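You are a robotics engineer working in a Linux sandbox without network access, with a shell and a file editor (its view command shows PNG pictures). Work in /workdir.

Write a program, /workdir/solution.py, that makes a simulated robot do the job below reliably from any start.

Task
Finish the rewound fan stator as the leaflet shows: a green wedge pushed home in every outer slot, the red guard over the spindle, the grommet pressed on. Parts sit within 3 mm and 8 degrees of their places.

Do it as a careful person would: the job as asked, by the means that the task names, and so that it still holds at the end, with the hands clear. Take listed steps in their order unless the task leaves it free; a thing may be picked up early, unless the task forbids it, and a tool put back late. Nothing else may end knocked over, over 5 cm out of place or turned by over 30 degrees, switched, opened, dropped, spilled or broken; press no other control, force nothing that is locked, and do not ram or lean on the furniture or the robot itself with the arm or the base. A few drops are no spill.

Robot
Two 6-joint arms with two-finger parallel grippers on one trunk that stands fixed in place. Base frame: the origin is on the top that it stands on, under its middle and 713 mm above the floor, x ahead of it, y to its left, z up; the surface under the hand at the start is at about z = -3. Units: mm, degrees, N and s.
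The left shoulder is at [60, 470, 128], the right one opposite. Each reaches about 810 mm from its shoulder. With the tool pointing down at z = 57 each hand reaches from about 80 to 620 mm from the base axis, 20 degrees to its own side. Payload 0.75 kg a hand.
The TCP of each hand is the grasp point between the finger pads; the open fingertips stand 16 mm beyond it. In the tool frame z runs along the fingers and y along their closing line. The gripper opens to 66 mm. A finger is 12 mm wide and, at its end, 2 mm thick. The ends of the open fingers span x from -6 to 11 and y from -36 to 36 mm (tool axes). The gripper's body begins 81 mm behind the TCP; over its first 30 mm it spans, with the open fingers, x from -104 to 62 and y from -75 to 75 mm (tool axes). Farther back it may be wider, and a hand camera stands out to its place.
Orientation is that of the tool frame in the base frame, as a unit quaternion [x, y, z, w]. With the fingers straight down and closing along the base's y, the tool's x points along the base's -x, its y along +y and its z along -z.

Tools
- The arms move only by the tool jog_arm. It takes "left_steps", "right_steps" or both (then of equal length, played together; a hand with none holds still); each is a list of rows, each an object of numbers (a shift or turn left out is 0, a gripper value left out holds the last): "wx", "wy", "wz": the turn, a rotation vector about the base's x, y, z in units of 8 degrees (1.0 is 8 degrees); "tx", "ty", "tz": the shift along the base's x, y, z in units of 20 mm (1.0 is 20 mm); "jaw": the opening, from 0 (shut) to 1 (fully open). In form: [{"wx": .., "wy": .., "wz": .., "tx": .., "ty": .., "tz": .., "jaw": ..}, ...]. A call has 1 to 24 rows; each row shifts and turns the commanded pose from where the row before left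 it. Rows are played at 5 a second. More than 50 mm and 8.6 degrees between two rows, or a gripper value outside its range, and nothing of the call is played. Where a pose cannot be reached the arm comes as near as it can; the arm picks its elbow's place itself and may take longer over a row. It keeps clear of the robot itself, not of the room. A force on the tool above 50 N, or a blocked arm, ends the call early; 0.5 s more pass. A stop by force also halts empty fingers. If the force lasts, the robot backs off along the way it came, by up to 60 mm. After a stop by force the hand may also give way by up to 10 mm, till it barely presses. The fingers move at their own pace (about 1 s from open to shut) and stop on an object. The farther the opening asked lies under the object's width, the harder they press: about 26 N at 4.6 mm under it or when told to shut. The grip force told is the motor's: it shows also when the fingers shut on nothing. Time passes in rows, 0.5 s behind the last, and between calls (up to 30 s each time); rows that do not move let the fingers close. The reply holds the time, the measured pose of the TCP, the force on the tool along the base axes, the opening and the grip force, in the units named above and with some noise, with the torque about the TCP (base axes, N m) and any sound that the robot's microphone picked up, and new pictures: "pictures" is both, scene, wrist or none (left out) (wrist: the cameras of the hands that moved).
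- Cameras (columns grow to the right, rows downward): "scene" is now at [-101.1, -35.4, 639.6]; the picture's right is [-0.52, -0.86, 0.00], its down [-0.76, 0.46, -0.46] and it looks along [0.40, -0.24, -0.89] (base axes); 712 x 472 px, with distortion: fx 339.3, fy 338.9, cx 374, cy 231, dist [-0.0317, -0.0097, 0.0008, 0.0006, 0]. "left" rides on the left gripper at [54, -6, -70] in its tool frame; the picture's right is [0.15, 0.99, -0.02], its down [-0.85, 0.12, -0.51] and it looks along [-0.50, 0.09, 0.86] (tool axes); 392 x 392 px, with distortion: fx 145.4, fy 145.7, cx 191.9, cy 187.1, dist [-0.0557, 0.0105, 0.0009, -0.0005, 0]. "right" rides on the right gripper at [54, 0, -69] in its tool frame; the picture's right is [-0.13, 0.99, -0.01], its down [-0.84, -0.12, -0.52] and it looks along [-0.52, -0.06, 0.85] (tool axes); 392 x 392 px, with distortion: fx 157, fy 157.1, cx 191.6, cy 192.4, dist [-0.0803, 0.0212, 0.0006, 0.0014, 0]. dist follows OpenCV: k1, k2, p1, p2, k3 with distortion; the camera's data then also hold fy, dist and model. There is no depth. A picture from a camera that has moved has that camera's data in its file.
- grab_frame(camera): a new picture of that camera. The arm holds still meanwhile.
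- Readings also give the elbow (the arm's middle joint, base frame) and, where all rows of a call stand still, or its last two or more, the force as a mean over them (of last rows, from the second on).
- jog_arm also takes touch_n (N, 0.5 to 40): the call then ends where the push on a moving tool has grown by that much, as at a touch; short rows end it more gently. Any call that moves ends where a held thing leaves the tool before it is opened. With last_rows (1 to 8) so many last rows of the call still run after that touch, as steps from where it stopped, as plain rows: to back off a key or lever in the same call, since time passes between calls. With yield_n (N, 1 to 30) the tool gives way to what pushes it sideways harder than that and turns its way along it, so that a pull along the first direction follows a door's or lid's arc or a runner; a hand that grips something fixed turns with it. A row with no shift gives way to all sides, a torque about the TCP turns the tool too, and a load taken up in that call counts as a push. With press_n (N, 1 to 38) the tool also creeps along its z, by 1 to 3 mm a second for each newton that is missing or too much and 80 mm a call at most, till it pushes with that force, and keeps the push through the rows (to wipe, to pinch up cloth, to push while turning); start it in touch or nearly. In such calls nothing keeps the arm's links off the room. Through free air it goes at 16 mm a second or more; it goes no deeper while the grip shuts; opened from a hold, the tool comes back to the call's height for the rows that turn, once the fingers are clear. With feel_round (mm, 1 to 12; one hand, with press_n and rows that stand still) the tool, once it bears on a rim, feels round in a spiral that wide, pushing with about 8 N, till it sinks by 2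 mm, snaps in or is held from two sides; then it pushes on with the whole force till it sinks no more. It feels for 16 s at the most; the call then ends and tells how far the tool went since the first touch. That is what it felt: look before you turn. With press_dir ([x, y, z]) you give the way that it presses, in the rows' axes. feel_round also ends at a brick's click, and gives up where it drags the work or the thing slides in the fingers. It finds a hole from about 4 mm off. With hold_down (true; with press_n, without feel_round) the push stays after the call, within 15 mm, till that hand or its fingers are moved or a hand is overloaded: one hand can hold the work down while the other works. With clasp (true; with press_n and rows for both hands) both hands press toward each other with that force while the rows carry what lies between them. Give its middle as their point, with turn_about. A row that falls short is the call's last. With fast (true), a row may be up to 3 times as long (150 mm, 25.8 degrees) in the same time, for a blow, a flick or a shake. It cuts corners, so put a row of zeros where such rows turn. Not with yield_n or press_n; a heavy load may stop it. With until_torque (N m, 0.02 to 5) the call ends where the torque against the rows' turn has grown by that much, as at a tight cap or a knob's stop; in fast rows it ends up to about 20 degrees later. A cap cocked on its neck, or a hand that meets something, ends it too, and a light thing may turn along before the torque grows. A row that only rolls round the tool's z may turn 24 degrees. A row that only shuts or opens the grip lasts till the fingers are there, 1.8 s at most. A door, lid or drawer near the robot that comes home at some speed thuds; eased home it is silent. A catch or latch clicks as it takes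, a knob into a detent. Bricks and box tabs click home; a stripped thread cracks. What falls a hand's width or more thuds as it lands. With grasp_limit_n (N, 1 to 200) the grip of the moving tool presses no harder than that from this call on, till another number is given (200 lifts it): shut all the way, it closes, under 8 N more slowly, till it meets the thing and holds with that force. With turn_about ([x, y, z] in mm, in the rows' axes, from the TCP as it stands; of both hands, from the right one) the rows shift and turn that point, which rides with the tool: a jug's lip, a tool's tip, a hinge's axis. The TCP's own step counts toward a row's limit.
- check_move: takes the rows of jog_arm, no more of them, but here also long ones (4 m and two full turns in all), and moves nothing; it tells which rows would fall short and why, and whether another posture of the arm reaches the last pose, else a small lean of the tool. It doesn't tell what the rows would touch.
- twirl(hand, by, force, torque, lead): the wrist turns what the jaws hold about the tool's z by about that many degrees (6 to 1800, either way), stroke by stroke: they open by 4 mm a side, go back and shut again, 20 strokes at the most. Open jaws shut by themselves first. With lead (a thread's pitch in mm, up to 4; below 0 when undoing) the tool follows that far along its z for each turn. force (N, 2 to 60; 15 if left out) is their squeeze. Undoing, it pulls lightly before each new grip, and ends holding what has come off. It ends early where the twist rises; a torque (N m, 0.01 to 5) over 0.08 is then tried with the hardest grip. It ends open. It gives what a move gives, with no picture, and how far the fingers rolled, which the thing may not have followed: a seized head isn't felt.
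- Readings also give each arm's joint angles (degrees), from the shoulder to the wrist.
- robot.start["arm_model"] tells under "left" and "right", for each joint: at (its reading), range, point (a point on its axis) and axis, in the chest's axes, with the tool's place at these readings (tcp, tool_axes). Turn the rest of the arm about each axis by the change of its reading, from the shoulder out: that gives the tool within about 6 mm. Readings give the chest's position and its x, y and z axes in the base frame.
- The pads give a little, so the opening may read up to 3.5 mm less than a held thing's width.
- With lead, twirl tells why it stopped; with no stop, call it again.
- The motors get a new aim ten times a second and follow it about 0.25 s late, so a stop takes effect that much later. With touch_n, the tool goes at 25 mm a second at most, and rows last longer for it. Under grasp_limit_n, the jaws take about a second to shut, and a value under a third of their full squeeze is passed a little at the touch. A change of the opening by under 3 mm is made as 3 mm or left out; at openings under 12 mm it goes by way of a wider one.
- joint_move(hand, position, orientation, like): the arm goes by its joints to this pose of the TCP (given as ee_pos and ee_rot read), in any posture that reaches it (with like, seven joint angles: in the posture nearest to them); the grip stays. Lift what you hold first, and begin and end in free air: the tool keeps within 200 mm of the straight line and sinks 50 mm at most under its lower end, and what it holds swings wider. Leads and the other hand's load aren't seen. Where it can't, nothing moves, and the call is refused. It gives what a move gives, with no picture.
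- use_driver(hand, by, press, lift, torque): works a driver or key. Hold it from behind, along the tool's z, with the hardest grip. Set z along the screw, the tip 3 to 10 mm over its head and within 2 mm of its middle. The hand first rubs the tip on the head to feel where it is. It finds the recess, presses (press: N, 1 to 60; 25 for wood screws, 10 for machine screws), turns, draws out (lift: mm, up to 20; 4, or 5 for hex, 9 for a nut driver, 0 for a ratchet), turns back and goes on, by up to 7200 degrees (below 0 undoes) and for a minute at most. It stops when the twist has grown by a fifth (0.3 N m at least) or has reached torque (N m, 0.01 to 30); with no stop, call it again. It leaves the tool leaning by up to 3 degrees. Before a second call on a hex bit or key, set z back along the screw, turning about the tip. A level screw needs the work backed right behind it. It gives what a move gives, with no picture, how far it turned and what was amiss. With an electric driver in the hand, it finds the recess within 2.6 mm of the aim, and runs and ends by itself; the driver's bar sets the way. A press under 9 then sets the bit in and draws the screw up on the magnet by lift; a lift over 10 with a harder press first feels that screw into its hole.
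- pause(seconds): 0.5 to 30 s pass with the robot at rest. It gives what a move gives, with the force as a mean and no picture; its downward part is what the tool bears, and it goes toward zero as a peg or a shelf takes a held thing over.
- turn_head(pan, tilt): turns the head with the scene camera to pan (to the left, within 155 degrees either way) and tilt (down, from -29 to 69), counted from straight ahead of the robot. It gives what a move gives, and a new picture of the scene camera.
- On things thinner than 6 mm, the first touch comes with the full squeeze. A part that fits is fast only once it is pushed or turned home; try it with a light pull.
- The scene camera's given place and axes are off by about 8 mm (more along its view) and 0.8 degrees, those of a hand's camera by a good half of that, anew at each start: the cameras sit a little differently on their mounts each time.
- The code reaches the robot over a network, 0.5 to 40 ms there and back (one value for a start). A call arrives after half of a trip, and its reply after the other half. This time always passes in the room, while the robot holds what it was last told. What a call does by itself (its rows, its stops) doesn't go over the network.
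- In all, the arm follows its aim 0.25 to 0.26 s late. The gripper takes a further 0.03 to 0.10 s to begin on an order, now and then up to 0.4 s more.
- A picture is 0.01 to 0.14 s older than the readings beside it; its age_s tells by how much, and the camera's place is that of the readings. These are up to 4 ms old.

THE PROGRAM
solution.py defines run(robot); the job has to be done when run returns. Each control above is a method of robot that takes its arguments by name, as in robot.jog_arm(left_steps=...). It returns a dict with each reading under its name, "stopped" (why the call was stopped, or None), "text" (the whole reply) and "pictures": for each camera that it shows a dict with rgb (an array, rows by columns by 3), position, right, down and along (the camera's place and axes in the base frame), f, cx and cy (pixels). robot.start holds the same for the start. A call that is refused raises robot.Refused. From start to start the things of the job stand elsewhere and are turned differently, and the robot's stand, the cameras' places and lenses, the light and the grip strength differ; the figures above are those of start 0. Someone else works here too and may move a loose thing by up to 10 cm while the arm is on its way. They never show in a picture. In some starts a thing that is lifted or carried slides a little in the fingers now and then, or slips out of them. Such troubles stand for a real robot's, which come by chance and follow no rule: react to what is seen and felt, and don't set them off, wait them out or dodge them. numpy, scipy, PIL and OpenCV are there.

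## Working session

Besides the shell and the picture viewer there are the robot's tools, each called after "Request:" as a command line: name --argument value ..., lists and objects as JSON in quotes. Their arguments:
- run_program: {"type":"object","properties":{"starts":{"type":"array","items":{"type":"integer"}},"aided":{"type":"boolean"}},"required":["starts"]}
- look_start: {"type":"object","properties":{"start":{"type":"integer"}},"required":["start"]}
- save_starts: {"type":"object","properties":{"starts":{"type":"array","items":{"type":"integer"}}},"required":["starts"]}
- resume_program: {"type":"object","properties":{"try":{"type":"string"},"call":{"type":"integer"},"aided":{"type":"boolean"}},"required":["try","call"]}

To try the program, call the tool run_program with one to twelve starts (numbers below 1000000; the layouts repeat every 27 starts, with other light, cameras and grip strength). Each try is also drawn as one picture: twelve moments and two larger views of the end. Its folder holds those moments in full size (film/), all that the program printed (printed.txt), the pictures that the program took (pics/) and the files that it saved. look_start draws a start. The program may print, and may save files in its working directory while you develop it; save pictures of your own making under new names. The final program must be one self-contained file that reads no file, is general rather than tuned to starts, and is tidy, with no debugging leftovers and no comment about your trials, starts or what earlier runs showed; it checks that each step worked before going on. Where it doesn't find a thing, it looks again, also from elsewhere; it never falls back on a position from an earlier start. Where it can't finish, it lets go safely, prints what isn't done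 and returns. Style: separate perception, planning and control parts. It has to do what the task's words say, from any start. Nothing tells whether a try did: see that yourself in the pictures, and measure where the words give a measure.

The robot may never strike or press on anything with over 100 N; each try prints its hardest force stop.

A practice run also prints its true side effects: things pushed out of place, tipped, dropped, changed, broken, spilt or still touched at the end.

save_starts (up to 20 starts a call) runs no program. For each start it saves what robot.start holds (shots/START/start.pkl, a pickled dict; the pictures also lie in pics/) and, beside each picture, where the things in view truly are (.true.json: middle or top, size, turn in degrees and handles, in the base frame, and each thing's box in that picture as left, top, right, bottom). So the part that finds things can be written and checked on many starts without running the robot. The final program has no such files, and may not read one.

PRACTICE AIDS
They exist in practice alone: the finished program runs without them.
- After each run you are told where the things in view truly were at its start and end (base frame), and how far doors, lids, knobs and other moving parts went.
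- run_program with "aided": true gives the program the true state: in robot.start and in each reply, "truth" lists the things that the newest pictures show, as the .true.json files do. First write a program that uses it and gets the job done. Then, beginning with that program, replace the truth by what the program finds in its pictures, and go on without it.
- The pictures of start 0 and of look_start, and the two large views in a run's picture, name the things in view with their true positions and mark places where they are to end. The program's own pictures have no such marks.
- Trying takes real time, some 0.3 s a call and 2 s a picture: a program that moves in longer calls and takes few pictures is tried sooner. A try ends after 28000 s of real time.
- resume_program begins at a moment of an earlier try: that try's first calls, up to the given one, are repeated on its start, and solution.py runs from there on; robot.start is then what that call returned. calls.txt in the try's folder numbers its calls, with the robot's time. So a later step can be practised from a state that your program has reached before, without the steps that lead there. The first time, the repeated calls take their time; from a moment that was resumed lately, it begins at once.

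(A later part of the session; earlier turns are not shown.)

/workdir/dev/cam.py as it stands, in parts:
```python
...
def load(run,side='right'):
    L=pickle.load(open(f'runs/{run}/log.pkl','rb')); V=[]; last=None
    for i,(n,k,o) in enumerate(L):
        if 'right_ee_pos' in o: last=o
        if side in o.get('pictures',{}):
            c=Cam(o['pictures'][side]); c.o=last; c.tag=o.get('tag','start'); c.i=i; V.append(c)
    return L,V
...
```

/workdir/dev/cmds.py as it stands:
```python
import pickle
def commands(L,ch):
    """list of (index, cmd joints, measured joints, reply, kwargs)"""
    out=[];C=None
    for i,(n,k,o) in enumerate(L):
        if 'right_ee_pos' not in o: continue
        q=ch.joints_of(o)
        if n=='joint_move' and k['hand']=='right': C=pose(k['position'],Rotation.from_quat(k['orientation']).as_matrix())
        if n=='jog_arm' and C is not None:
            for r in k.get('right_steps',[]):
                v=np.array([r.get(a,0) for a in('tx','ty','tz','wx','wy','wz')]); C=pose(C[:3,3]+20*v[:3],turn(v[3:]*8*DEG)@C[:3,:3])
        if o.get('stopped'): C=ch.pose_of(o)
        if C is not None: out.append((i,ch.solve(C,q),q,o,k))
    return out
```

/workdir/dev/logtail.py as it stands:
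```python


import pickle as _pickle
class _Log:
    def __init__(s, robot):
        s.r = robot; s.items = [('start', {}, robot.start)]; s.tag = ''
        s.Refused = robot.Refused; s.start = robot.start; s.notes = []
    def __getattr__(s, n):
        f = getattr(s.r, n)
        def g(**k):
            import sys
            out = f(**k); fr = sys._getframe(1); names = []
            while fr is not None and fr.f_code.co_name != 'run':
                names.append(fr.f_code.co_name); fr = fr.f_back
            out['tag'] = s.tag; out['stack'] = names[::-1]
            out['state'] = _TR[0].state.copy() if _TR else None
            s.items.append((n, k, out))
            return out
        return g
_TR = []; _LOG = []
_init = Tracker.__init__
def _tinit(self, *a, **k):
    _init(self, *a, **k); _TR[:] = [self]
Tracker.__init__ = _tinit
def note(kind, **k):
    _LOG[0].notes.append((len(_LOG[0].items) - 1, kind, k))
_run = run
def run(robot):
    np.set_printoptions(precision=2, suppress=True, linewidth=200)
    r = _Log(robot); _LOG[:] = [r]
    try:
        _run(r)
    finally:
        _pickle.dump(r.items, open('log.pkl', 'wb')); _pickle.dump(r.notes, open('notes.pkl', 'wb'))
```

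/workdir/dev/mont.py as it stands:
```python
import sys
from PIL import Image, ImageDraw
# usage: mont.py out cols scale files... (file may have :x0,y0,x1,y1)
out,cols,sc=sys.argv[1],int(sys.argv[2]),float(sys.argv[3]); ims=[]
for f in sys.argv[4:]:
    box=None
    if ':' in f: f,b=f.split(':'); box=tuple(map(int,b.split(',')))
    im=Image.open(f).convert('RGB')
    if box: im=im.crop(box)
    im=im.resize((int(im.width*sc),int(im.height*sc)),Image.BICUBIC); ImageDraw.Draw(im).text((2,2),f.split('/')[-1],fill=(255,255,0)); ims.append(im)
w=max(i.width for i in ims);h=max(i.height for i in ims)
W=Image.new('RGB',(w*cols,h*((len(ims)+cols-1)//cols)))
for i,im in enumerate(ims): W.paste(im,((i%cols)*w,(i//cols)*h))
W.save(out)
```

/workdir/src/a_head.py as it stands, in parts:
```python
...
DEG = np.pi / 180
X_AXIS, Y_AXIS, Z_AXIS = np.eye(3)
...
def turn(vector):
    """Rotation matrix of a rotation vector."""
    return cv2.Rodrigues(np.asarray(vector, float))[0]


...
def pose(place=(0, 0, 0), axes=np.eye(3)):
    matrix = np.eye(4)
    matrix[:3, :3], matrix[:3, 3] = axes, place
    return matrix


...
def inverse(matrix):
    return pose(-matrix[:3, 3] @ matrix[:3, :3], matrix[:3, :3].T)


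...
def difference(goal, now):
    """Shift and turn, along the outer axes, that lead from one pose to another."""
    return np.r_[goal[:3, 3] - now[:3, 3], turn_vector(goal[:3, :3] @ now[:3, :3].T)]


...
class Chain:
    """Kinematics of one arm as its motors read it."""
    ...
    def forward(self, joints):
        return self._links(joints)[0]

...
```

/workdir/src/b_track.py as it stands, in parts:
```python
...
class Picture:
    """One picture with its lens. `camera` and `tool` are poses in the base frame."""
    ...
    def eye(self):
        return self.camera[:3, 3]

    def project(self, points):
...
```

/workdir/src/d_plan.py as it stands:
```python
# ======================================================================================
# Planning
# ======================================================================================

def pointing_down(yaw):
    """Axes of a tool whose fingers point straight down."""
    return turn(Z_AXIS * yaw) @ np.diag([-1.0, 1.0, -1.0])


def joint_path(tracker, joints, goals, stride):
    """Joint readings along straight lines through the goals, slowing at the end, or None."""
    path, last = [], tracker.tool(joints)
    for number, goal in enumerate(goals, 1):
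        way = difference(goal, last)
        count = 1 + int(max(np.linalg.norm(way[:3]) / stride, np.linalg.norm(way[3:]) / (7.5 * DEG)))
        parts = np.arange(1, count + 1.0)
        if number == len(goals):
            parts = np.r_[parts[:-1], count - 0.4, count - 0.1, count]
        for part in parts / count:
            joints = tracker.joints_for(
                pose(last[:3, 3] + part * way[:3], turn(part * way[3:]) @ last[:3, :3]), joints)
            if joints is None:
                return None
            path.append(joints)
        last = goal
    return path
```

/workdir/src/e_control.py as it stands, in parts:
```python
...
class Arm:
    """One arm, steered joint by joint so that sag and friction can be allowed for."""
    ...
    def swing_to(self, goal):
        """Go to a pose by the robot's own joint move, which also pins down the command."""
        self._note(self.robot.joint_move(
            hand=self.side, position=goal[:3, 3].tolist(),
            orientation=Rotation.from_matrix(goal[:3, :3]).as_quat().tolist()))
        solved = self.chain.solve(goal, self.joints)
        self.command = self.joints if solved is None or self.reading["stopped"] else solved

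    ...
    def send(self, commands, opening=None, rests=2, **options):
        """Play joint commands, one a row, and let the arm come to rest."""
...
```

```bash
cd /workdir; cat > dev/a10.py <<'E'
exec(open('src/a_head.py').read()+open('src/b_track.py').read()+open('dev/cmds.py').read())
np.set_printoptions(precision=2,suppress=True,linewidth=200,sign=' ',floatmode='fixed')
L=pickle.load(open('runs/010_start0/log.pkl','rb')); ch=Chain(L[0][2],'right'); C=commands(L,ch)
G = pose((130, -110, 170), turn(Z_AXIS*40*DEG)@np.diag([-1.,1,-1]))
S=np.array([1,1,1,57.3,57.3,57.3])
for tag in ['st0_0.05','st3_0.25','st5_0.25','st4_0.25']:
  print(tag)
  for a,b in zip(C,C[1:]):
    if a[3]['tag']==tag==b[3]['tag'] and 'right_steps' in b[4]: print('cmd',difference(ch.forward(b[1]),G)*S,'dq',(b[2]-a[2])/DEG,'dx',difference(ch.forward(b[2]),ch.forward(a[2]))*S)
for b in C[:100]:
    if b[3]['tag']=='anchor': print((b[1]-b[2])/DEG)
E
python dev/a10.py
```

```text
st0_0.05
cmd [-4.09  0.77 -0.00  0.00  0.00  0.65] dq [ 0.00  0.00  0.00  0.00  0.00  0.00] dx [ 0.00  0.00  0.00  0.00  0.00  0.00]
cmd [-4.40  0.83 -0.00  0.00  0.00  0.70] dq [ 0.00  0.00  0.00  0.00  0.00  0.00] dx [ 0.00  0.00  0.00  0.00  0.00  0.00]
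cmd [-4.72  0.89 -0.00  0.00  0.00  0.75] dq [ 0.00  0.00  0.00  0.00  0.00  0.00] dx [ 0.00  0.00  0.00  0.00  0.00  0.00]
cmd [-5.03  0.94 -0.00  0.00  0.00  0.80] dq [ 0.00  0.00  0.00  0.00  0.00  0.00] dx [ 0.00  0.00  0.00  0.00  0.00  0.00]
cmd [-5.35  1.00 -0.00  0.00  0.00  0.85] dq [ 0.09  0.00 -0.02  0.01  0.01  0.03] dx [-0.59  0.19  0.09  0.01  0.01  0.06]
cmd [-5.66  1.06 -0.00  0.00  0.00  0.90] dq [ 0.13 -0.02  0.04 -0.01 -0.00 -0.06] dx [-0.80 -0.07 -0.09 -0.02 -0.00  0.19]
cmd [-5.98  1.11 -0.00  0.00  0.00  0.95] dq [ 0.16  0.09 -0.07 -0.05 -0.12  0.02] dx [-0.69  0.93 -0.21  0.09 -0.07  0.16]
cmd [-6.29  1.17 -0.00  0.00  0.00  1.00] dq [ 0.07 -0.13 -0.02  0.00 -0.02 -0.03] dx [-0.40  0.19  0.92  0.17 -0.03  0.09]
cmd [-6.61  1.22 -0.00  0.00  0.00  1.05] dq [ 0.00  0.00  0.00  0.00  0.00  0.00] dx [ 0.00  0.00  0.00  0.00  0.00  0.00]
cmd [-6.92  1.28 -0.00  0.00  0.00  1.10] dq [ 0.00  0.00  0.00  0.00  0.00  0.00] dx [ 0.00  0.00  0.00  0.00  0.00  0.00]
cmd [-7.24  1.33 -0.00  0.00  0.00  1.15] dq [ 0.00  0.00  0.00  0.00  0.00  0.00] dx [ 0.00  0.00  0.00  0.00  0.00  0.00]
cmd [-7.55  1.39 -0.00  0.00  0.00  1.20] dq [-0.02  0.02 -0.12  0.11  0.13 -0.23] dx [-0.19  0.18  0.49 -0.01  0.12  0.18]
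st3_0.25
cmd [-2.86  0.56  0.02  0.16  0.82 -0.16] dq [-0.07 -0.05  0.05  0.67  0.02  0.03] dx [-1.87  0.03  0.10  0.10  0.64 -0.25]
cmd [-3.70  0.73  0.04  0.21  1.06 -0.20] dq [-0.01 -0.00  0.00  0.01 -0.00  0.23] dx [ 0.01 -0.00  0.00 -0.00 -0.00 -0.24]
cmd [-4.54  0.89  0.05  0.25  1.30 -0.25] dq [ 0.10  0.00 -0.04  0.02  0.01  0.13] dx [-0.63  0.28  0.18  0.03  0.01 -0.04]
cmd [-5.38  1.06  0.07  0.30  1.54 -0.30] dq [-0.04  0.01  0.01  0.51  0.01 -0.16] dx [-1.50  0.20 -0.10  0.06  0.50  0.01]
cmd [-6.22  1.23  0.10  0.35  1.78 -0.34] dq [ 0.00  0.00  0.00  0.00  0.00  0.00] dx [ 0.00  0.00  0.00  0.00  0.00  0.00]
cmd [-7.05  1.40  0.13  0.39  2.03 -0.39] dq [ 0.01  0.03 -0.04  0.65 -0.01 -0.01] dx [-2.21  0.67  0.09  0.14  0.62 -0.13]
cmd [-7.89  1.57  0.16  0.44  2.27 -0.44] dq [ 0.00  0.00  0.00  0.00  0.00  0.00] dx [ 0.00  0.00  0.00  0.00  0.00  0.00]
cmd [-8.73  1.74  0.20  0.49  2.51 -0.48] dq [ 0.06 -0.03 -0.07 -0.03 -0.03 -0.03] dx [-0.19  0.43  0.52  0.12 -0.05  0.09]
cmd [-9.57  1.91  0.24  0.53  2.75 -0.53] dq [-0.06 -0.00  0.02  0.68 -0.00 -0.09] dx [-1.91  0.31  0.01  0.12  0.65 -0.12]
cmd [-10.41   2.08   0.28   0.58   2.99  -0.58] dq [ 0.00  0.00  0.00  0.00  0.00  0.00] dx [ 0.00  0.00  0.00  0.00  0.00  0.00]
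cmd [-11.25   2.25   0.33   0.63   3.23  -0.62] dq [-0.05 -0.00 -0.01  0.55  0.03 -0.10] dx [-1.56  0.28  0.18  0.09  0.53 -0.07]
cmd [-12.08   2.42   0.38   0.68   3.47  -0.67] dq [ 0.04 -0.02  0.01 -0.07 -0.02 -0.04] dx [ 0.00  0.01  0.11  0.03 -0.07  0.09]
st5_0.25
cmd [ 0.00 -0.00 -0.00 -0.00 -0.00 -0.85] dq [ 0.00  0.00  0.00  0.00  0.00  0.00] dx [ 0.00  0.00  0.00  0.00  0.00  0.00]
cmd [ 0.00 -0.00 -0.00 -0.00 -0.00 -1.10] dq [ 0.07 -0.01  0.01 -0.15 -0.03  0.51] dx [ 0.07  0.02  0.01 -0.00 -0.17 -0.40]
cmd [ 0.00 -0.00 -0.00 -0.00 -0.00 -1.35] dq [-0.09  0.02 -0.02  0.16  0.03  0.09] dx [ 0.03 -0.02 -0.01  0.00  0.15 -0.21]
cmd [ 0.00 -0.00 -0.00 -0.00 -0.00 -1.60] dq [ 0.00  0.00  0.00  0.00  0.00  0.00] dx [ 0.00  0.00  0.00  0.00  0.00  0.00]
cmd [ 0.00 -0.00 -0.00 -0.00 -0.00 -1.85] dq [ 0.01  0.01 -0.01 -0.12  0.02  1.01] dx [ 0.31 -0.11 -0.01 -0.05 -0.15 -0.97]
cmd [ 0.00 -0.00 -0.00 -0.00 -0.00 -2.10] dq [ 0.00  0.00  0.00  0.00  0.00  0.00] dx [ 0.00  0.00  0.00  0.00  0.00  0.00]
cmd [ 0.00 -0.00 -0.00 -0.00 -0.00 -2.35] dq [ 0.00  0.00  0.00  0.00  0.00  0.00] dx [ 0.00  0.00  0.00  0.00  0.00  0.00]
cmd [ 0.00 -0.00 -0.00 -0.00 -0.00 -2.60] dq [-0.01 -0.01  0.01  0.14 -0.02  0.19] dx [-0.40  0.11  0.01  0.05  0.12 -0.23]
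cmd [ 0.00 -0.00 -0.00 -0.00 -0.00 -2.85] dq [ 0.01  0.01 -0.01 -0.13  0.02  0.40] dx [ 0.40 -0.11 -0.01 -0.05 -0.14 -0.36]
cmd [ 0.00 -0.00 -0.00 -0.00 -0.00 -3.10] dq [-0.01 -0.01  0.01  0.14 -0.02  0.21] dx [-0.40  0.11  0.01  0.05  0.12 -0.25]
cmd [ 0.00 -0.01 -0.00 -0.00 -0.00 -3.35] dq [ 0.00  0.00  0.00  0.00  0.00  0.00] dx [ 0.00  0.00  0.00  0.00  0.00  0.00]
cmd [ 0.00 -0.01 -0.00 -0.00 -0.00 -3.60] dq [ 0.02  0.01 -0.01 -0.15  0.02  0.44] dx [ 0.38 -0.11 -0.01 -0.05 -0.15 -0.39]
st4_0.25
cmd [-0.57 -2.91  0.02 -0.83  0.16  0.00] dq [ 0.00  0.08 -0.09  0.04  0.52 -0.00] dx [-0.41 -1.27  0.07 -0.48  0.13 -0.00]
cmd [-0.73 -3.76  0.04 -1.08  0.21  0.00] dq [ 0.00  0.00  0.00  0.00  0.00  0.00] dx [ 0.00  0.00  0.00  0.00  0.00  0.00]
cmd [-0.90 -4.62  0.06 -1.33  0.26  0.00] dq [-0.00 -0.07  0.09 -0.01  0.26 -0.00] dx [-0.19 -1.34  0.10 -0.27  0.04  0.00]
cmd [-1.07 -5.47  0.08 -1.57  0.31  0.00] dq [-0.00  0.00 -0.01  0.01  0.45 -0.00] dx [-0.30 -1.50  0.12 -0.43  0.10 -0.00]
cmd [-1.23 -6.33  0.11 -1.82  0.35  0.00] dq [ 0.02 -0.00  0.00 -0.01  0.00  0.02] dx [-0.12  0.01  0.00 -0.00 -0.01  0.01]
cmd [-1.40 -7.18  0.14 -2.06  0.40  0.00] dq [ 0.03 -0.00 -0.01 -0.02  0.55  0.02] dx [-0.48 -1.80  0.21 -0.53  0.09  0.01]
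cmd [-1.56 -8.04  0.17 -2.31  0.45  0.00] dq [ 0.00  0.00  0.00  0.00  0.00  0.00] dx [ 0.00  0.00  0.00  0.00  0.00  0.00]
cmd [-1.73 -8.89  0.21 -2.55  0.50  0.00] dq [ 0.03  0.08 -0.04 -0.06  0.53  0.00] dx [-0.30 -1.55 -0.12 -0.56  0.05  0.04]
cmd [-1.90 -9.75  0.25 -2.80  0.54  0.00] dq [ 0.02 -0.00  0.00 -0.01  0.00  0.05] dx [-0.11  0.00  0.00 -0.00 -0.01 -0.02]
cmd [ -2.06 -10.60   0.29  -3.04   0.59   0.00] dq [ 0.01 -0.06  0.05 -0.01  0.30  0.01] dx [-0.29 -1.26  0.21 -0.29  0.05  0.00]
cmd [ -2.23 -11.46   0.34  -3.29   0.64   0.00] dq [-0.02  0.04 -0.01  0.00  0.38 -0.02] dx [-0.11 -1.22 -0.09 -0.40  0.08 -0.01]
cmd [ -2.40 -12.31   0.40  -3.53   0.69   0.00] dq [ 0.00  0.00  0.00  0.00  0.00  0.00] dx [ 0.00  0.00  0.00  0.00  0.00  0.00]
[ 0.05 -0.10  0.10  0.23  0.29  0.25]
[-0.14 -2.02 -0.46 -0.06 -0.41 -0.22]
[-0.04  0.09 -0.13  0.24  0.31 -0.23]
[-0.05 -1.89 -0.91 -0.18 -0.30 -0.14]
[ 0.17  0.14 -0.15  0.13  0.22  0.14]
[-0.11 -2.01 -0.67 -0.05 -0.18 -0.23]
[ 0.15 -0.30  0.04  0.05  0.33  0.17]
[ 0.03 -1.92 -0.59 -0.19 -0.55 -0.02]
```

```bash
cd /workdir; cat > dev/exp2.py <<'E'

def run(robot):
    arm = Arm(robot, 'right'); ch = arm.chain
    G = pose((270, -170, 200), pointing_down(20 * DEG))
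    arm.swing_to(G); A = arm.command.copy(); rng = np.random.default_rng(0)
    for j, st in [(5, 0.2), (4, 0.15), (3, 0.15), (0, 0.06), (2, 0.08), (1, 0.1)]:
            robot.tag = ''; arm.swing_to(G); robot.tag = f'st{j}'
            c = A.copy(); c[j] += (1.5 if j == 1 else 0.8) * DEG; arm.send([c], pictures='wrist'); R = []
            for d in [1] * 12:
                c = c.copy(); c[j] += d * st * DEG; q = arm.joints; arm.send([c], pictures='wrist')
E
cat src/a_head.py src/b_track.py src/d_plan.py src/e_control.py dev/exp2.py dev/logtail.py > solution.py
cat > dev/a10.py <<'E'
exec(open('src/a_head.py').read()+open('src/b_track.py').read()+open('dev/cmds.py').read())
np.set_printoptions(precision=2,suppress=True,linewidth=200,sign=' ',floatmode='fixed')
L=pickle.load(open('runs/011_start0/log.pkl','rb')); ch=Chain(L[0][2],'right'); C=commands(L,ch)
print({k:v for k,v in C[5][3]['pictures']['right'].items() if k!='rgb'})
for j in (5,4,3,0,2,1):
  tag=f'st{j}'; print(tag)
  for a,b in zip(C,C[1:]):
    if a[3]['tag']==tag==b[3]['tag']:
        pa,pb=(Picture(x[3]['pictures']['right'],ch,x[3]) for x in (a,b))
        ga,gb=(p.rgb.mean(2).astype(np.uint8) for p in (pa,pb)); m=np.zeros_like(ga); m[5:150,5:-5]=1
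        u=cv2.goodFeaturesToTrack(ga,200,0.02,4,mask=m); v,s,_=cv2.calcOpticalFlowPyrLK(ga,gb,u,None,winSize=(11,11),maxLevel=1,criteria=(3,50,1e-4))
        u,v=u[:,0],v[:,0]; d=np.c_[(u-pa.centre)/pa.focal,np.ones(len(u))]@pa.camera[:3,:3].T; P=pa.eye+d*((40-pa.eye[2])/d[:,2])[:,None]
        M=inverse(pa.tool)@pa.camera
        def px(q): pa.camera=ch.forward(q)@M; return pa.project(P)
        print('dq',(b[2]-a[2])/DEG,'raw',np.array(b[3]['right_joint angles'])[ch.MOVING][j],'flow seen',np.median(v-u,0),'read',np.median(px(b[2])-px(a[2]),0),'cmd',np.median(px(b[1])-px(a[1]),0))
E
```

```text
(no output)
```

Request:
run_program --starts '[0]'

```text
start 0: the program ran to its end; ended at 96 s after 85 calls; force stops 0; side effects: none; picture: runs/011_start0/film.png
truly, at the start (base frame, mm): red guard disc middle [307.0, 82.0, 14.0], turned -140.0 degrees; black rubber grommet middle [335.0, -384.0, 13.0], turned -68.0 degrees; green slot wedge middle [254.0, -68.0, 23.0], turned -82.0 degrees; green slot wedge middle [250.0, -35.0, 23.0], turned 96.0 degrees; green slot wedge middle [245.0, -1.0, 23.0], turned 98.0 degrees; green slot wedge middle [297.0, -63.0, 23.0], turned -82.0 degrees; green slot wedge middle [292.0, -29.0, 23.0], turned 96.0 degrees; green slot wedge middle [293.0, 22.0, 23.0], turned 96.0 degrees; rewound fan stator middle [290.0, -169.0, 61.0], turned -82.0 degrees; stator leaflet middle [491.0, -137.0, 125.0], turned -82.0 degrees; wedging board middle [290.0, -169.0, 17.0], turned -82.0 degrees
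truly, at the end (base frame, mm): red guard disc middle [307.0, 82.0, 14.0], turned -140.0 degrees; black rubber grommet middle [335.0, -384.0, 13.0], turned -68.0 degrees; green slot wedge middle [254.0, -68.0, 23.0], turned -82.0 degrees; green slot wedge middle [250.0, -35.0, 23.0], turned 96.0 degrees; green slot wedge middle [245.0, -1.0, 23.0], turned 98.0 degrees; green slot wedge middle [267.0, -286.0, 23.0], turned 88.0 degrees; green slot wedge middle [270.0, -307.0, 23.0], turned 120.0 degrees; green slot wedge middle [273.0, -334.0, 23.0], turned 111.0 degrees; green slot wedge middle [300.0, -269.0, 23.0], turned -62.0 degrees; green slot wedge middle [309.0, -324.0, 23.0], turned -88.0 degrees; green slot wedge middle [357.0, -332.0, 23.0], turned -106.0 degrees; rewound fan stator middle [290.0, -169.0, 61.0], turned -82.0 degrees; wedging board middle [290.0, -169.0, 17.0], turned -82.0 degrees; stator leaflet middle [491.0, -137.0, 125.0], turned -82.0 degrees
```

```bash
cd /workdir; python dev/a10.py
```

```text
{'position': array([ 220.40, -186.70,  267.80]), 'right': array([-0.19,  0.98,  0.01]), 'down': array([ 0.84,  0.16,  0.52]), 'along': array([ 0.51,  0.11, -0.85]), 'f': 157.0, 'cx': 191.6, 'cy': 192.4, 'fy': 157.1, 'dist': array([-0.08,  0.02,  0.00,  0.00,  0.00]), 'model': 'radial', 'age_s': 0.098}
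st5
dq [ 0.00  0.00  0.00  0.00  0.00  0.00] raw 35.8 flow seen [-0.00 -0.01] read [ 0.00  0.00] cmd [-0.00  0.04]
dq [ 0.00  0.00  0.00  0.00  0.00  0.00] raw 35.8 flow seen [ 0.01  0.01] read [ 0.00  0.00] cmd [-0.00  0.04]
dq [ 0.01 -0.02  0.06 -0.00 -0.03  0.48] raw 36.3 flow seen [ 0.13  0.21] read [ 0.05  0.22] cmd [-0.00  0.04]
dq [ 0.00  0.00  0.00  0.00  0.00  0.00] raw 36.3 flow seen [-0.01  0.00] read [ 0.00  0.00] cmd [-0.00  0.02]
dq [ 0.02  0.02 -0.00 -0.05  0.04  0.38] raw 36.7 flow seen [ 0.11  0.13] read [ 0.22  0.08] cmd [-0.00  0.03]
dq [ 0.00  0.00  0.00  0.00  0.00  0.00] raw 36.7 flow seen [ 0.01  0.01] read [ 0.00  0.00] cmd [-0.00  0.03]
dq [ 0.01 -0.00  0.02  0.00 -0.01  0.49] raw 37.2 flow seen [ 0.09  0.19] read [-0.01  0.16] cmd [-0.00  0.03]
dq [ 0.00  0.00  0.00  0.00  0.00  0.00] raw 37.2 flow seen [-0.01  0.00] read [ 0.00  0.00] cmd [-0.00  0.03]
dq [-0.00  0.00 -0.00  0.01  0.00  0.32] raw 37.5 flow seen [ 0.01  0.07] read [-0.01  0.06] cmd [-0.00  0.04]
dq [ 0.00  0.00  0.00  0.00  0.00  0.00] raw 37.5 flow seen [-0.00  0.01] read [ 0.00  0.00] cmd [-0.01  0.02]
dq [ 0.00  0.00 -0.00 -0.01  0.00  0.27] raw 37.8 flow seen [ 0.02  0.03] read [-0.01  0.01] cmd [-0.01  0.02]
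dq [-0.00  0.00 -0.00  0.00  0.00  0.11] raw 37.9 flow seen [ 0.01  0.01] read [-0.01  0.01] cmd [-0.01  0.02]
st4
dq [ 0.00  0.00  0.00  0.00  0.00  0.00] raw 85.6 flow seen [ 0.01  0.02] read [ 0.00  0.00] cmd [ 0.47  0.51]
dq [-0.01 -0.00  0.11 -0.00  0.01 -0.01] raw 85.6 flow seen [ 0.48  0.59] read [ 0.44  0.48] cmd [ 0.47  0.51]
dq [-0.01 -0.01  0.05 -0.00  0.20 -0.00] raw 85.9 flow seen [ 0.74  0.79] read [ 0.81  0.85] cmd [ 0.47  0.51]
dq [ 0.00  0.00  0.00  0.00  0.00  0.00] raw 85.9 flow seen [-0.01 -0.01] read [ 0.00  0.00] cmd [ 0.47  0.51]
dq [ 0.05  0.04 -0.04 -0.09  0.26  0.04] raw 86.1 flow seen [ 0.79  0.80] read [ 0.83  0.67] cmd [ 0.47  0.51]
dq [-0.01  0.00  0.00  0.05  0.26 -0.01] raw 86.4 flow seen [ 0.81  0.89] read [ 0.68  1.00] cmd [ 0.46  0.51]
dq [ 0.00  0.00  0.00  0.00  0.00  0.00] raw 86.4 flow seen [-0.01  0.01] read [ 0.00  0.00] cmd [ 0.46  0.51]
dq [ 0.01 -0.01  0.00  0.00  0.32  0.00] raw 86.7 flow seen [ 1.02  1.10] read [ 0.95  1.11] cmd [ 0.46  0.50]
dq [ 0.00  0.00  0.00  0.00  0.00  0.00] raw 86.7 flow seen [ 0.00 -0.00] read [ 0.00  0.00] cmd [ 0.46  0.50]
dq [-0.03  0.01  0.04 -0.01  0.30 -0.02] raw 87.0 flow seen [ 0.99  1.02] read [ 1.16  1.05] cmd [ 0.46  0.50]
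dq [ 0.00  0.00  0.00  0.00  0.00  0.00] raw 87.0 flow seen [ 0.03  0.01] read [ 0.00  0.00] cmd [ 0.46  0.50]
dq [ 0.02 -0.05  0.01  0.01  0.25  0.01] raw 87.3 flow seen [ 0.88  0.94] read [ 0.67  0.87] cmd [ 0.46  0.50]
st3
dq [ 0.01  0.01 -0.01  0.00 -0.00  0.00] raw 0.9 flow seen [-0.03 -0.00] read [-0.08 -0.02] cmd [-0.49  0.49]
dq [ 0.00  0.00  0.00  0.00  0.00  0.00] raw 0.9 flow seen [-0.04 -0.04] read [ 0.00  0.00] cmd [-0.49  0.49]
dq [ 0.00  0.00  0.00  0.00  0.00  0.00] raw 0.9 flow seen [-0.00  0.01] read [ 0.00  0.00] cmd [-0.49  0.49]
dq [ 0.03  0.04 -0.01  0.37 -0.03  0.07] raw 1.3 flow seen [-1.39  1.37] read [-1.41  1.23] cmd [-0.49  0.49]
dq [ 0.00  0.00  0.00  0.00  0.00  0.00] raw 1.3 flow seen [ 0.00 -0.00] read [ 0.00  0.00] cmd [-0.49  0.49]
dq [-0.02 -0.01  0.03  0.39 -0.23 -0.04] raw 1.7 flow seen [-2.05  0.52] read [-1.87  0.53] cmd [-0.49  0.49]
dq [ 0.00  0.00  0.00  0.00  0.00  0.00] raw 1.7 flow seen [ 0.00 -0.00] read [ 0.00  0.00] cmd [-0.49  0.49]
dq [-0.04  0.03 -0.03  0.44 -0.01 -0.05] raw 2.1 flow seen [-1.23  1.27] read [-1.42  1.18] cmd [-0.49  0.49]
dq [ 0.00  0.00  0.00  0.00  0.00  0.00] raw 2.1 flow seen [ 0.00  0.00] read [ 0.00  0.00] cmd [-0.48  0.49]
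dq [ 0.00  0.00  0.00  0.00  0.00  0.00] raw 2.1 flow seen [ 0.00  0.00] read [ 0.00  0.00] cmd [-0.48  0.49]
dq [ 0.06 -0.04  0.03  0.38  0.01  0.09] raw 2.5 flow seen [-1.51  1.57] read [-1.29  1.61] cmd [-0.48  0.49]
dq [ 0.00  0.00  0.00  0.00  0.00  0.00] raw 2.5 flow seen [ 0.01  0.01] read [ 0.00  0.00] cmd [-0.49  0.48]
st0
dq [ 0.15  0.00  0.02 -0.00 -0.01  0.03] raw 55.8 flow seen [-0.53  0.53] read [-0.44  0.50] cmd [-0.18  0.18]
dq [ 0.00  0.00  0.00  0.00  0.00  0.00] raw 55.8 flow seen [-0.00 -0.00] read [ 0.00  0.00] cmd [-0.19  0.19]
dq [-0.01 -0.01  0.01 -0.00  0.00 -0.00] raw 55.8 flow seen [ 0.05  0.06] read [ 0.08  0.02] cmd [-0.19  0.18]
dq [ 0.19 -0.00  0.01  0.02  0.00  0.03] raw 55.9 flow seen [-0.54  0.54] read [-0.64  0.69] cmd [-0.19  0.18]
dq [ 0.00  0.00  0.00  0.00  0.00  0.00] raw 55.9 flow seen [-0.00 -0.00] read [ 0.00  0.00] cmd [-0.19  0.18]
dq [ 0.00  0.00  0.00  0.00  0.00  0.00] raw 55.9 flow seen [-0.01 -0.01] read [ 0.00  0.00] cmd [-0.19  0.18]
dq [ 0.16  0.00 -0.04  0.00  0.01  0.03] raw 56.1 flow seen [-0.58  0.59] read [-0.61  0.40] cmd [-0.19  0.18]
dq [ 0.02 -0.01  0.01 -0.01  0.00 -0.06] raw 56.1 flow seen [ 0.03  0.11] read [ 0.00  0.05] cmd [-0.18  0.18]
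dq [ 0.15 -0.01  0.04 -0.00 -0.01  0.03] raw 56.3 flow seen [-0.56  0.52] read [-0.38  0.62] cmd [-0.19  0.18]
dq [ 0.01 -0.01  0.01  0.00  0.00  0.01] raw 56.3 flow seen [-0.02  0.03] read [-0.01  0.08] cmd [-0.18  0.18]
dq [ 0.00  0.00  0.00  0.00  0.00  0.00] raw 56.3 flow seen [-0.00 -0.01] read [ 0.00  0.00] cmd [-0.19  0.18]
dq [ 0.00  0.00  0.00  0.00  0.00  0.00] raw 56.3 flow seen [-0.00  0.00] read [ 0.00  0.00] cmd [-0.18  0.18]
st2
dq [ 0.00  0.00  0.00  0.00  0.00  0.00] raw 94.5 flow seen [ 0.00 -0.00] read [ 0.00  0.00] cmd [ 0.27  0.35]
dq [-0.04 -0.01  0.03  0.01 -0.01  0.06] raw 94.5 flow seen [ 0.15 -0.01] read [ 0.15  0.00] cmd [ 0.27  0.35]
dq [ 0.00  0.00  0.00  0.00  0.00  0.00] raw 94.5 flow seen [-0.01 -0.01] read [ 0.00  0.00] cmd [ 0.27  0.35]
dq [-0.16 -0.01  0.48  0.07 -0.09 -0.11] raw 95.0 flow seen [ 1.74  1.66] read [ 1.55  1.49] cmd [ 0.27  0.35]
dq [ 0.00  0.00  0.00  0.00  0.00  0.00] raw 95.0 flow seen [ 0.00 -0.00] read [ 0.00  0.00] cmd [ 0.28  0.35]
dq [ 0.00  0.00  0.00  0.00  0.00  0.00] raw 95.0 flow seen [ 0.00  0.01] read [ 0.00  0.00] cmd [ 0.27  0.35]
dq [ 0.07  0.01  0.24 -0.09  0.05  0.04] raw 95.2 flow seen [ 0.89  1.10] read [ 1.10  1.22] cmd [ 0.28  0.35]
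dq [ 0.00  0.00  0.00  0.00  0.00  0.00] raw 95.2 flow seen [-0.00 -0.00] read [ 0.00  0.00] cmd [ 0.27  0.35]
dq [ 0.00  0.00  0.00  0.00  0.00  0.00] raw 95.2 flow seen [ 0.00  0.00] read [ 0.00  0.00] cmd [ 0.28  0.35]
dq [-0.00  0.01  0.00 -0.00  0.31 -0.00] raw 95.2 flow seen [ 1.14  1.26] read [ 0.98  1.06] cmd [ 0.28  0.35]
dq [ 0.00  0.00  0.00  0.00  0.00  0.00] raw 95.2 flow seen [ 0.01  0.02] read [ 0.00  0.00] cmd [ 0.28  0.35]
dq [-0.03 -0.00  0.05  0.04  0.01 -0.02] raw 95.3 flow seen [ 0.15  0.18] read [ 0.14  0.30] cmd [ 0.28  0.35]
st1
dq [ 0.00  0.00  0.00  0.00  0.00  0.00] raw 3.1 flow seen [ 0.00 -0.00] read [ 0.00  0.00] cmd [ 0.06  0.15]
dq [-0.03  0.07 -0.04  0.05  0.03 -0.02] raw 3.2 flow seen [-0.00  0.07] read [-0.06  0.09] cmd [ 0.06  0.15]
dq [-0.00  0.01  0.01  0.00 -0.01 -0.00] raw 3.2 flow seen [ 0.01  0.01] read [ 0.01  0.02] cmd [ 0.07  0.15]
dq [-0.03  0.27  0.01  0.04 -0.02 -0.02] raw 3.5 flow seen [ 0.24  0.46] read [ 0.12  0.45] cmd [ 0.07  0.15]
dq [ 0.00  0.00  0.00  0.00  0.00  0.00] raw 3.5 flow seen [-0.02 -0.02] read [ 0.00  0.00] cmd [ 0.05  0.15]
dq [ 0.06  0.03  0.01 -0.09 -0.03  0.03] raw 3.5 flow seen [ 0.03  0.08] read [ 0.09 -0.12] cmd [ 0.05  0.15]
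dq [-0.03  0.42 -0.25  0.04  0.03 -0.02] raw 3.9 flow seen [-0.45 -0.30] read [-0.54 -0.28] cmd [ 0.06  0.15]
dq [-0.02  0.07 -0.02  0.05  0.02 -0.02] raw 4.0 flow seen [ 0.03  0.06] read [-0.08  0.19] cmd [ 0.05  0.15]
dq [-0.00  0.01  0.01  0.00 -0.01 -0.00] raw 4.0 flow seen [ 0.01  0.04] read [ 0.00  0.02] cmd [ 0.05  0.15]
dq [-0.02  0.17  0.07 -0.01 -0.03 -0.02] raw 4.2 flow seen [ 0.14  0.35] read [ 0.37  0.39] cmd [ 0.06  0.15]
dq [ 0.02  0.05 -0.03 -0.05  0.02  0.02] raw 4.2 flow seen [ 0.03  0.09] read [ 0.08 -0.07] cmd [ 0.05  0.15]
dq [-0.00  0.03  0.00  0.00 -0.00 -0.00] raw 4.3 flow seen [ 0.03  0.07] read [ 0.01  0.04] cmd [ 0.06  0.15]
```

```bash
cd /workdir; cat > dev/a10.py <<'E'
exec(open('src/a_head.py').read()+open('src/b_track.py').read()+open('dev/cmds.py').read())
np.set_printoptions(precision=2,suppress=True,linewidth=200,sign=' ',floatmode='fixed')
S=np.array([1,1,1,57.3,57.3,57.3])
for run in ['009_start1','010_start0']:
  L=pickle.load(open(f'runs/{run}/log.pkl','rb')); ch=Chain(L[0][2],'right'); C=commands(L,ch)
  n=15 if '009' in run else 30
  for i in range(0,min(len(C),385 if '009' in run else 240),n):
    B=C[i:i+n]; print(i,B[0][3]['tag'][:10].ljust(10),np.mean([b[1]-b[2] for b in B],0)/DEG,np.mean([difference(ch.forward(b[1]),ch.forward(b[2])) for b in B],0)*S)
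E
python dev/a10.py
```

```text
0            [ 0.03 -0.66 -0.24  0.03 -0.08  0.08] [-0.03  0.79  6.46  0.91 -0.34 -0.06]
15 pick       [ 0.15 -0.29 -0.44  0.09 -0.19  0.18] [ 1.58  3.76  2.96  0.79 -0.46 -0.08]
30 pick       [ 0.11 -0.47 -0.41  0.01  0.04  0.24] [ 1.04  2.65  3.97  0.72 -0.44 -0.13]
45 probe58.5, [ 0.13 -0.44 -0.35 -0.12  0.04  0.30] [ 0.61  2.01  4.19  0.62 -0.44 -0.11]
60 probe57.5, [ 0.13 -0.29 -0.32 -0.05  0.11  0.24] [ 0.23  1.68  3.18  0.43 -0.27 -0.09]
75 probe57,0  [ 0.19 -0.27 -0.34 -0.13  0.05  0.28] [ 0.25  2.00  3.18  0.45 -0.36 -0.04]
90 probe56.5, [ 0.20 -0.72 -0.22 -0.01 -0.04  0.17] [-0.21  2.06  5.20  0.87 -0.45  0.04]
105 probe56,0  [ 0.25 -0.66 -0.16 -0.04 -0.30  0.29] [-0.13  2.63  4.56  0.99 -0.54 -0.03]
120 probe55.5, [ 0.25 -0.45 -0.09  0.03 -0.26  0.30] [-0.64  2.20  3.05  0.74 -0.34 -0.06]
135 probe55,0  [ 0.27 -0.43 -0.01 -0.03 -0.27  0.32] [-0.78  1.75  2.57  0.63 -0.34 -0.03]
150 probe54.5, [ 0.40 -0.61  0.10 -0.03 -0.34  0.45] [-1.59  1.82  3.08  0.75 -0.40 -0.03]
165 probe54.5, [ 0.46 -0.81  0.11 -0.09 -0.57  0.63] [-1.34  2.67  4.19  1.11 -0.64 -0.12]
180 probe54,0  [ 0.51 -0.61  0.11 -0.01 -0.47  0.64] [-2.03  2.49  3.03  0.88 -0.44 -0.12]
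195 probe53,0  [ 0.48 -0.65  0.10 -0.01 -0.58  0.63] [-1.72  2.82  3.33  1.01 -0.51 -0.14]
210 probe52,0  [ 0.45 -0.56  0.15 -0.09 -0.45  0.74] [-1.68  1.95  2.61  0.75 -0.45 -0.24]
225 probe50,0  [ 0.44 -0.60  0.19 -0.02 -0.54  0.72] [-1.78  2.11  2.61  0.85 -0.44 -0.26]
240 probe55.8, [ 0.52 -0.80  0.23 -0.21 -0.39  0.75] [-1.92  1.49  3.56  0.77 -0.60 -0.12]
255 probe55.8, [ 0.53 -0.51  0.21 -0.23 -0.49  0.92] [-1.78  1.76  2.01  0.63 -0.55 -0.28]
270 probe55.8, [ 0.55 -0.53  0.19 -0.21 -0.60  0.96] [-1.73  2.29  2.18  0.77 -0.59 -0.30]
285 probe55.8, [ 0.54 -0.67  0.27 -0.08 -0.53  0.90] [-2.29  1.86  2.62  0.82 -0.47 -0.31]
300 probe55.8, [ 0.62 -0.77  0.29 -0.07 -0.56  1.09] [-2.73  2.09  3.10  0.93 -0.51 -0.42]
315 probe55.8, [ 0.66 -0.54  0.20 -0.10 -0.64  1.07] [-2.52  2.81  2.28  0.85 -0.52 -0.36]
330 probe55.8, [ 0.65 -0.98  0.15 -0.15 -0.49  1.02] [-2.39  2.69  5.04  1.14 -0.70 -0.30]
345 insert     [ 0.74 -0.12  0.68 -0.22 -0.50  1.01] [-4.25 -0.42 -2.38 -0.11 -0.14 -0.16]
360 insert     [ 0.73 -0.11  0.66 -0.17 -0.49  1.00] [-4.61 -0.93 -2.22 -0.06 -0.06 -0.17]
375 stiff      [ 0.98  0.31  0.32 -0.48 -0.82  1.56] [-3.66 -0.10 -2.57  0.20 -0.29 -0.21]
0            [-0.04 -1.71 -0.79 -0.14 -0.28 -0.13] [ 1.40  3.39 14.82  2.70 -0.66  0.13]
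30 after 0    [-0.05 -1.87 -0.90 -0.18 -0.30 -0.14] [ 1.69  3.81 16.42  2.98 -0.76  0.13]
60 after 0    [ 0.03 -1.61 -0.55 -0.08 -0.17 -0.03] [ 0.49  2.06 13.02  2.27 -0.52  0.08]
90 after zero [ 0.10 -1.57 -0.52  0.02 -0.07 -0.04] [-0.35  1.74 12.70  2.13 -0.40  0.14]
120 after zero [ 0.11 -1.13 -0.55  0.01 -0.03  0.07] [-0.33  2.02 10.04  1.69 -0.32  0.04]
150 after tiny [ 0.12 -0.99 -0.47 -0.02  0.06  0.03] [-0.49  1.37  8.75  1.37 -0.29  0.10]
180 after tiny [ 0.02 -0.87 -0.41  0.05 -0.00 -0.04] [-0.06  1.29  7.61  1.27 -0.19  0.05]
210 anchor     [ 0.11 -1.43 -0.67  0.07  0.04 -0.08] [-0.52  2.20 12.50  2.03 -0.31  0.17]
```

```bash
cd /workdir; cat > dev/exp2.py <<'E'

def run(robot):
    arm = Arm(robot, 'right'); ch = arm.chain
    out = open('out.txt', 'w')
    def say(*a): print(*a, file=out, flush=True)
    G = pose((130, -110, 170), pointing_down(40 * DEG))
    arm.swing_to(G); A = arm.command.copy(); rng = np.random.default_rng(0)
    def anchor(name):
        robot.tag = 'anchor'; r = []
        for k in range(3):
            for sg in (1, -1):
                arm.send([A - sg * (3 + k) * DEG] * 2 + list(np.linspace(A - sg * 3 * DEG, A, 5))); r.append(A - arm.joints)
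        r = np.array(r); say(name, r.mean(0) / DEG, (r[::2].mean(0) - r[1::2].mean(0)) / 2 / DEG, difference(G, ch.forward(A - r.mean(0))) * [1,1,1,57,57,57])
        robot.tag = 'after ' + name; arm.swing_to(G)
    anchor('0')
    for a in (0.004, 0.0004, 0.014):
        for i in range(5): robot.jog_arm(right_steps=[{'tx': a, 'wz': a}, {'tx': a, 'wz': a}, {'tx': -2 * a, 'wz': -2 * a}] * 8)
        anchor(f'triple {a}')
    for i in range(30): arm.send([A + rng.normal(size=6) * 0.1 * DEG for _ in range(22)])
    anchor('tinyrows')
    for i in range(30): arm.send([A + rng.normal(size=6) * 1 * DEG for _ in range(22)])
    anchor('rows')
    for i in range(100): arm.send([A + rng.normal(size=6) * 0.3 * DEG], rests=1)
    anchor('rests1')
    arm.send([], opening=0)
    for i in range(100): arm.send([A + rng.normal(size=6) * 0.3 * DEG], rests=2)
    anchor('shut')
E
cat src/a_head.py src/b_track.py src/d_plan.py src/e_control.py dev/exp2.py dev/logtail.py > solution.py
```

```text
(no output)
```

Request:
run_program --starts '[0]' --aided true

```text
start 0: the program ran to its end; ended at 741 s after 333 calls; force stops 0; side effects: none; picture: runs/012_start0/film.png
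truly, at the start (base frame, mm): red guard disc middle [307.0, 82.0, 14.0], turned -140.0 degrees; black rubber grommet middle [335.0, -384.0, 13.0], turned -68.0 degrees; green slot wedge middle [254.0, -68.0, 23.0], turned -82.0 degrees; green slot wedge middle [250.0, -35.0, 23.0], turned 96.0 degrees; green slot wedge middle [245.0, -1.0, 23.0], turned 98.0 degrees; green slot wedge middle [297.0, -63.0, 23.0], turned -82.0 degrees; green slot wedge middle [292.0, -29.0, 23.0], turned 96.0 degrees; green slot wedge middle [293.0, 22.0, 23.0], turned 96.0 degrees; rewound fan stator middle [290.0, -169.0, 61.0], turned -82.0 degrees; stator leaflet middle [491.0, -137.0, 125.0], turned -82.0 degrees; wedging board middle [290.0, -169.0, 17.0], turned -82.0 degrees
truly, at the end (base frame, mm): red guard disc middle [307.0, 82.0, 14.0], turned -140.0 degrees; black rubber grommet middle [335.0, -384.0, 13.0], turned -68.0 degrees; green slot wedge middle [293.0, 22.0, 23.0], turned 96.0 degrees; green slot wedge middle [267.0, -286.0, 23.0], turned 88.0 degrees; green slot wedge middle [270.0, -307.0, 23.0], turned 120.0 degrees; green slot wedge middle [273.0, -334.0, 23.0], turned 111.0 degrees; green slot wedge middle [300.0, -269.0, 23.0], turned -62.0 degrees; green slot wedge middle [309.0, -324.0, 23.0], turned -88.0 degrees; green slot wedge middle [357.0, -332.0, 23.0], turned -106.0 degrees; rewound fan stator middle [290.0, -169.0, 61.0], turned -82.0 degrees; wedging board middle [290.0, -169.0, 17.0], turned -82.0 degrees; stator leaflet middle [491.0, -137.0, 125.0], turned -82.0 degrees
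```

```bash
cd /workdir; cat runs/012_start0/out.txt
```

```text
0 [-0.04 -1.   -0.25  0.13 -0.07 -0.17] [0.09 0.94 0.41 0.11 0.14 0.12] [-0.03  0.73  7.69  1.31 -0.12  0.09]
triple 0.004 [ 0.02 -0.93 -0.39  0.05 -0.09 -0.08] [0.13 0.95 0.33 0.16 0.28 0.1 ] [-0.01  1.49  7.91  1.38 -0.21  0.08]
triple 0.0004 [ 0.   -0.95 -0.38  0.09 -0.09 -0.28] [0.19 0.94 0.44 0.11 0.28 0.25] [-0.07  1.45  8.    1.4  -0.18  0.27]
triple 0.014 [-0.02 -0.98 -0.42  0.07 -0.03 -0.08] [0.1  1.04 0.32 0.27 0.28 0.11] [ 0.16  1.34  8.4   1.41 -0.2   0.04]
tinyrows [-0.08 -1.04 -0.54  0.14  0.14 -0.  ] [0.12 0.96 0.39 0.15 0.23 0.13] [ 0.24  1.25  9.41  1.44 -0.14 -0.11]
rows [-0.21 -0.76 -0.78  0.01  0.21 -0.31] [0.14 1.04 0.29 0.1  0.31 0.14] [ 1.71  2.02  8.8   1.3  -0.24  0.1 ]
rests1 [-0.03 -0.88 -0.51  0.1   0.05 -0.13] [0.11 1.01 0.32 0.11 0.24 0.17] [ 0.15  1.57  8.26  1.34 -0.16  0.08]
shut [ 0.15 -1.   -0.39  0.03 -0.09  0.1 ] [0.12 0.92 0.46 0.11 0.11 0.13] [-0.76  1.62  8.37  1.45 -0.26  0.04]
```

```bash
cd /workdir; ls runs/009_start1/pics | grep right.png | tr '\n' ' '; P=runs/009_start1/pics; B=120,90,270,240; python dev/mont.py dev/m.png 4 2.6 $P/014_right.png:$B $P/022_right.png:$B $P/033_right.png:$B $P/035_right.png:$B $P/037_right.png:$B $P/038_right.png:$B $P/066_right.png:$B $P/334_right.png:$B $P/370_right.png:$B $P/372_right.png:$B $P/373_right.png:$B
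```

```text
000_right.png 002_right.png 003_right.png 005_right.png 006_right.png 008_right.png 009_right.png 013_right.png 014_right.png 016_right.png 017_right.png 019_right.png 020_right.png 030_right.png 044_right.png 046_right.png 049_right.png 050_right.png 084_right.png 102_right.png 118_right.png 141_right.png 160_right.png 179_right.png 201_right.png 222_right.png 243_right.png 285_right.png 305_right.png 322_right.png 377_right.png 415_right.png 418_right.png 419_right.png Traceback (most recent call last):
  File "/workdir/dev/mont.py", line 8, in <module>
    im=Image.open(f).convert('RGB')
       ~~~~~~~~~~^^^
    fp = builtins.open(filename, "rb")
FileNotFoundError: [Errno 2] No such file or directory: 'runs/009_start1/pics/022_right.png'
```

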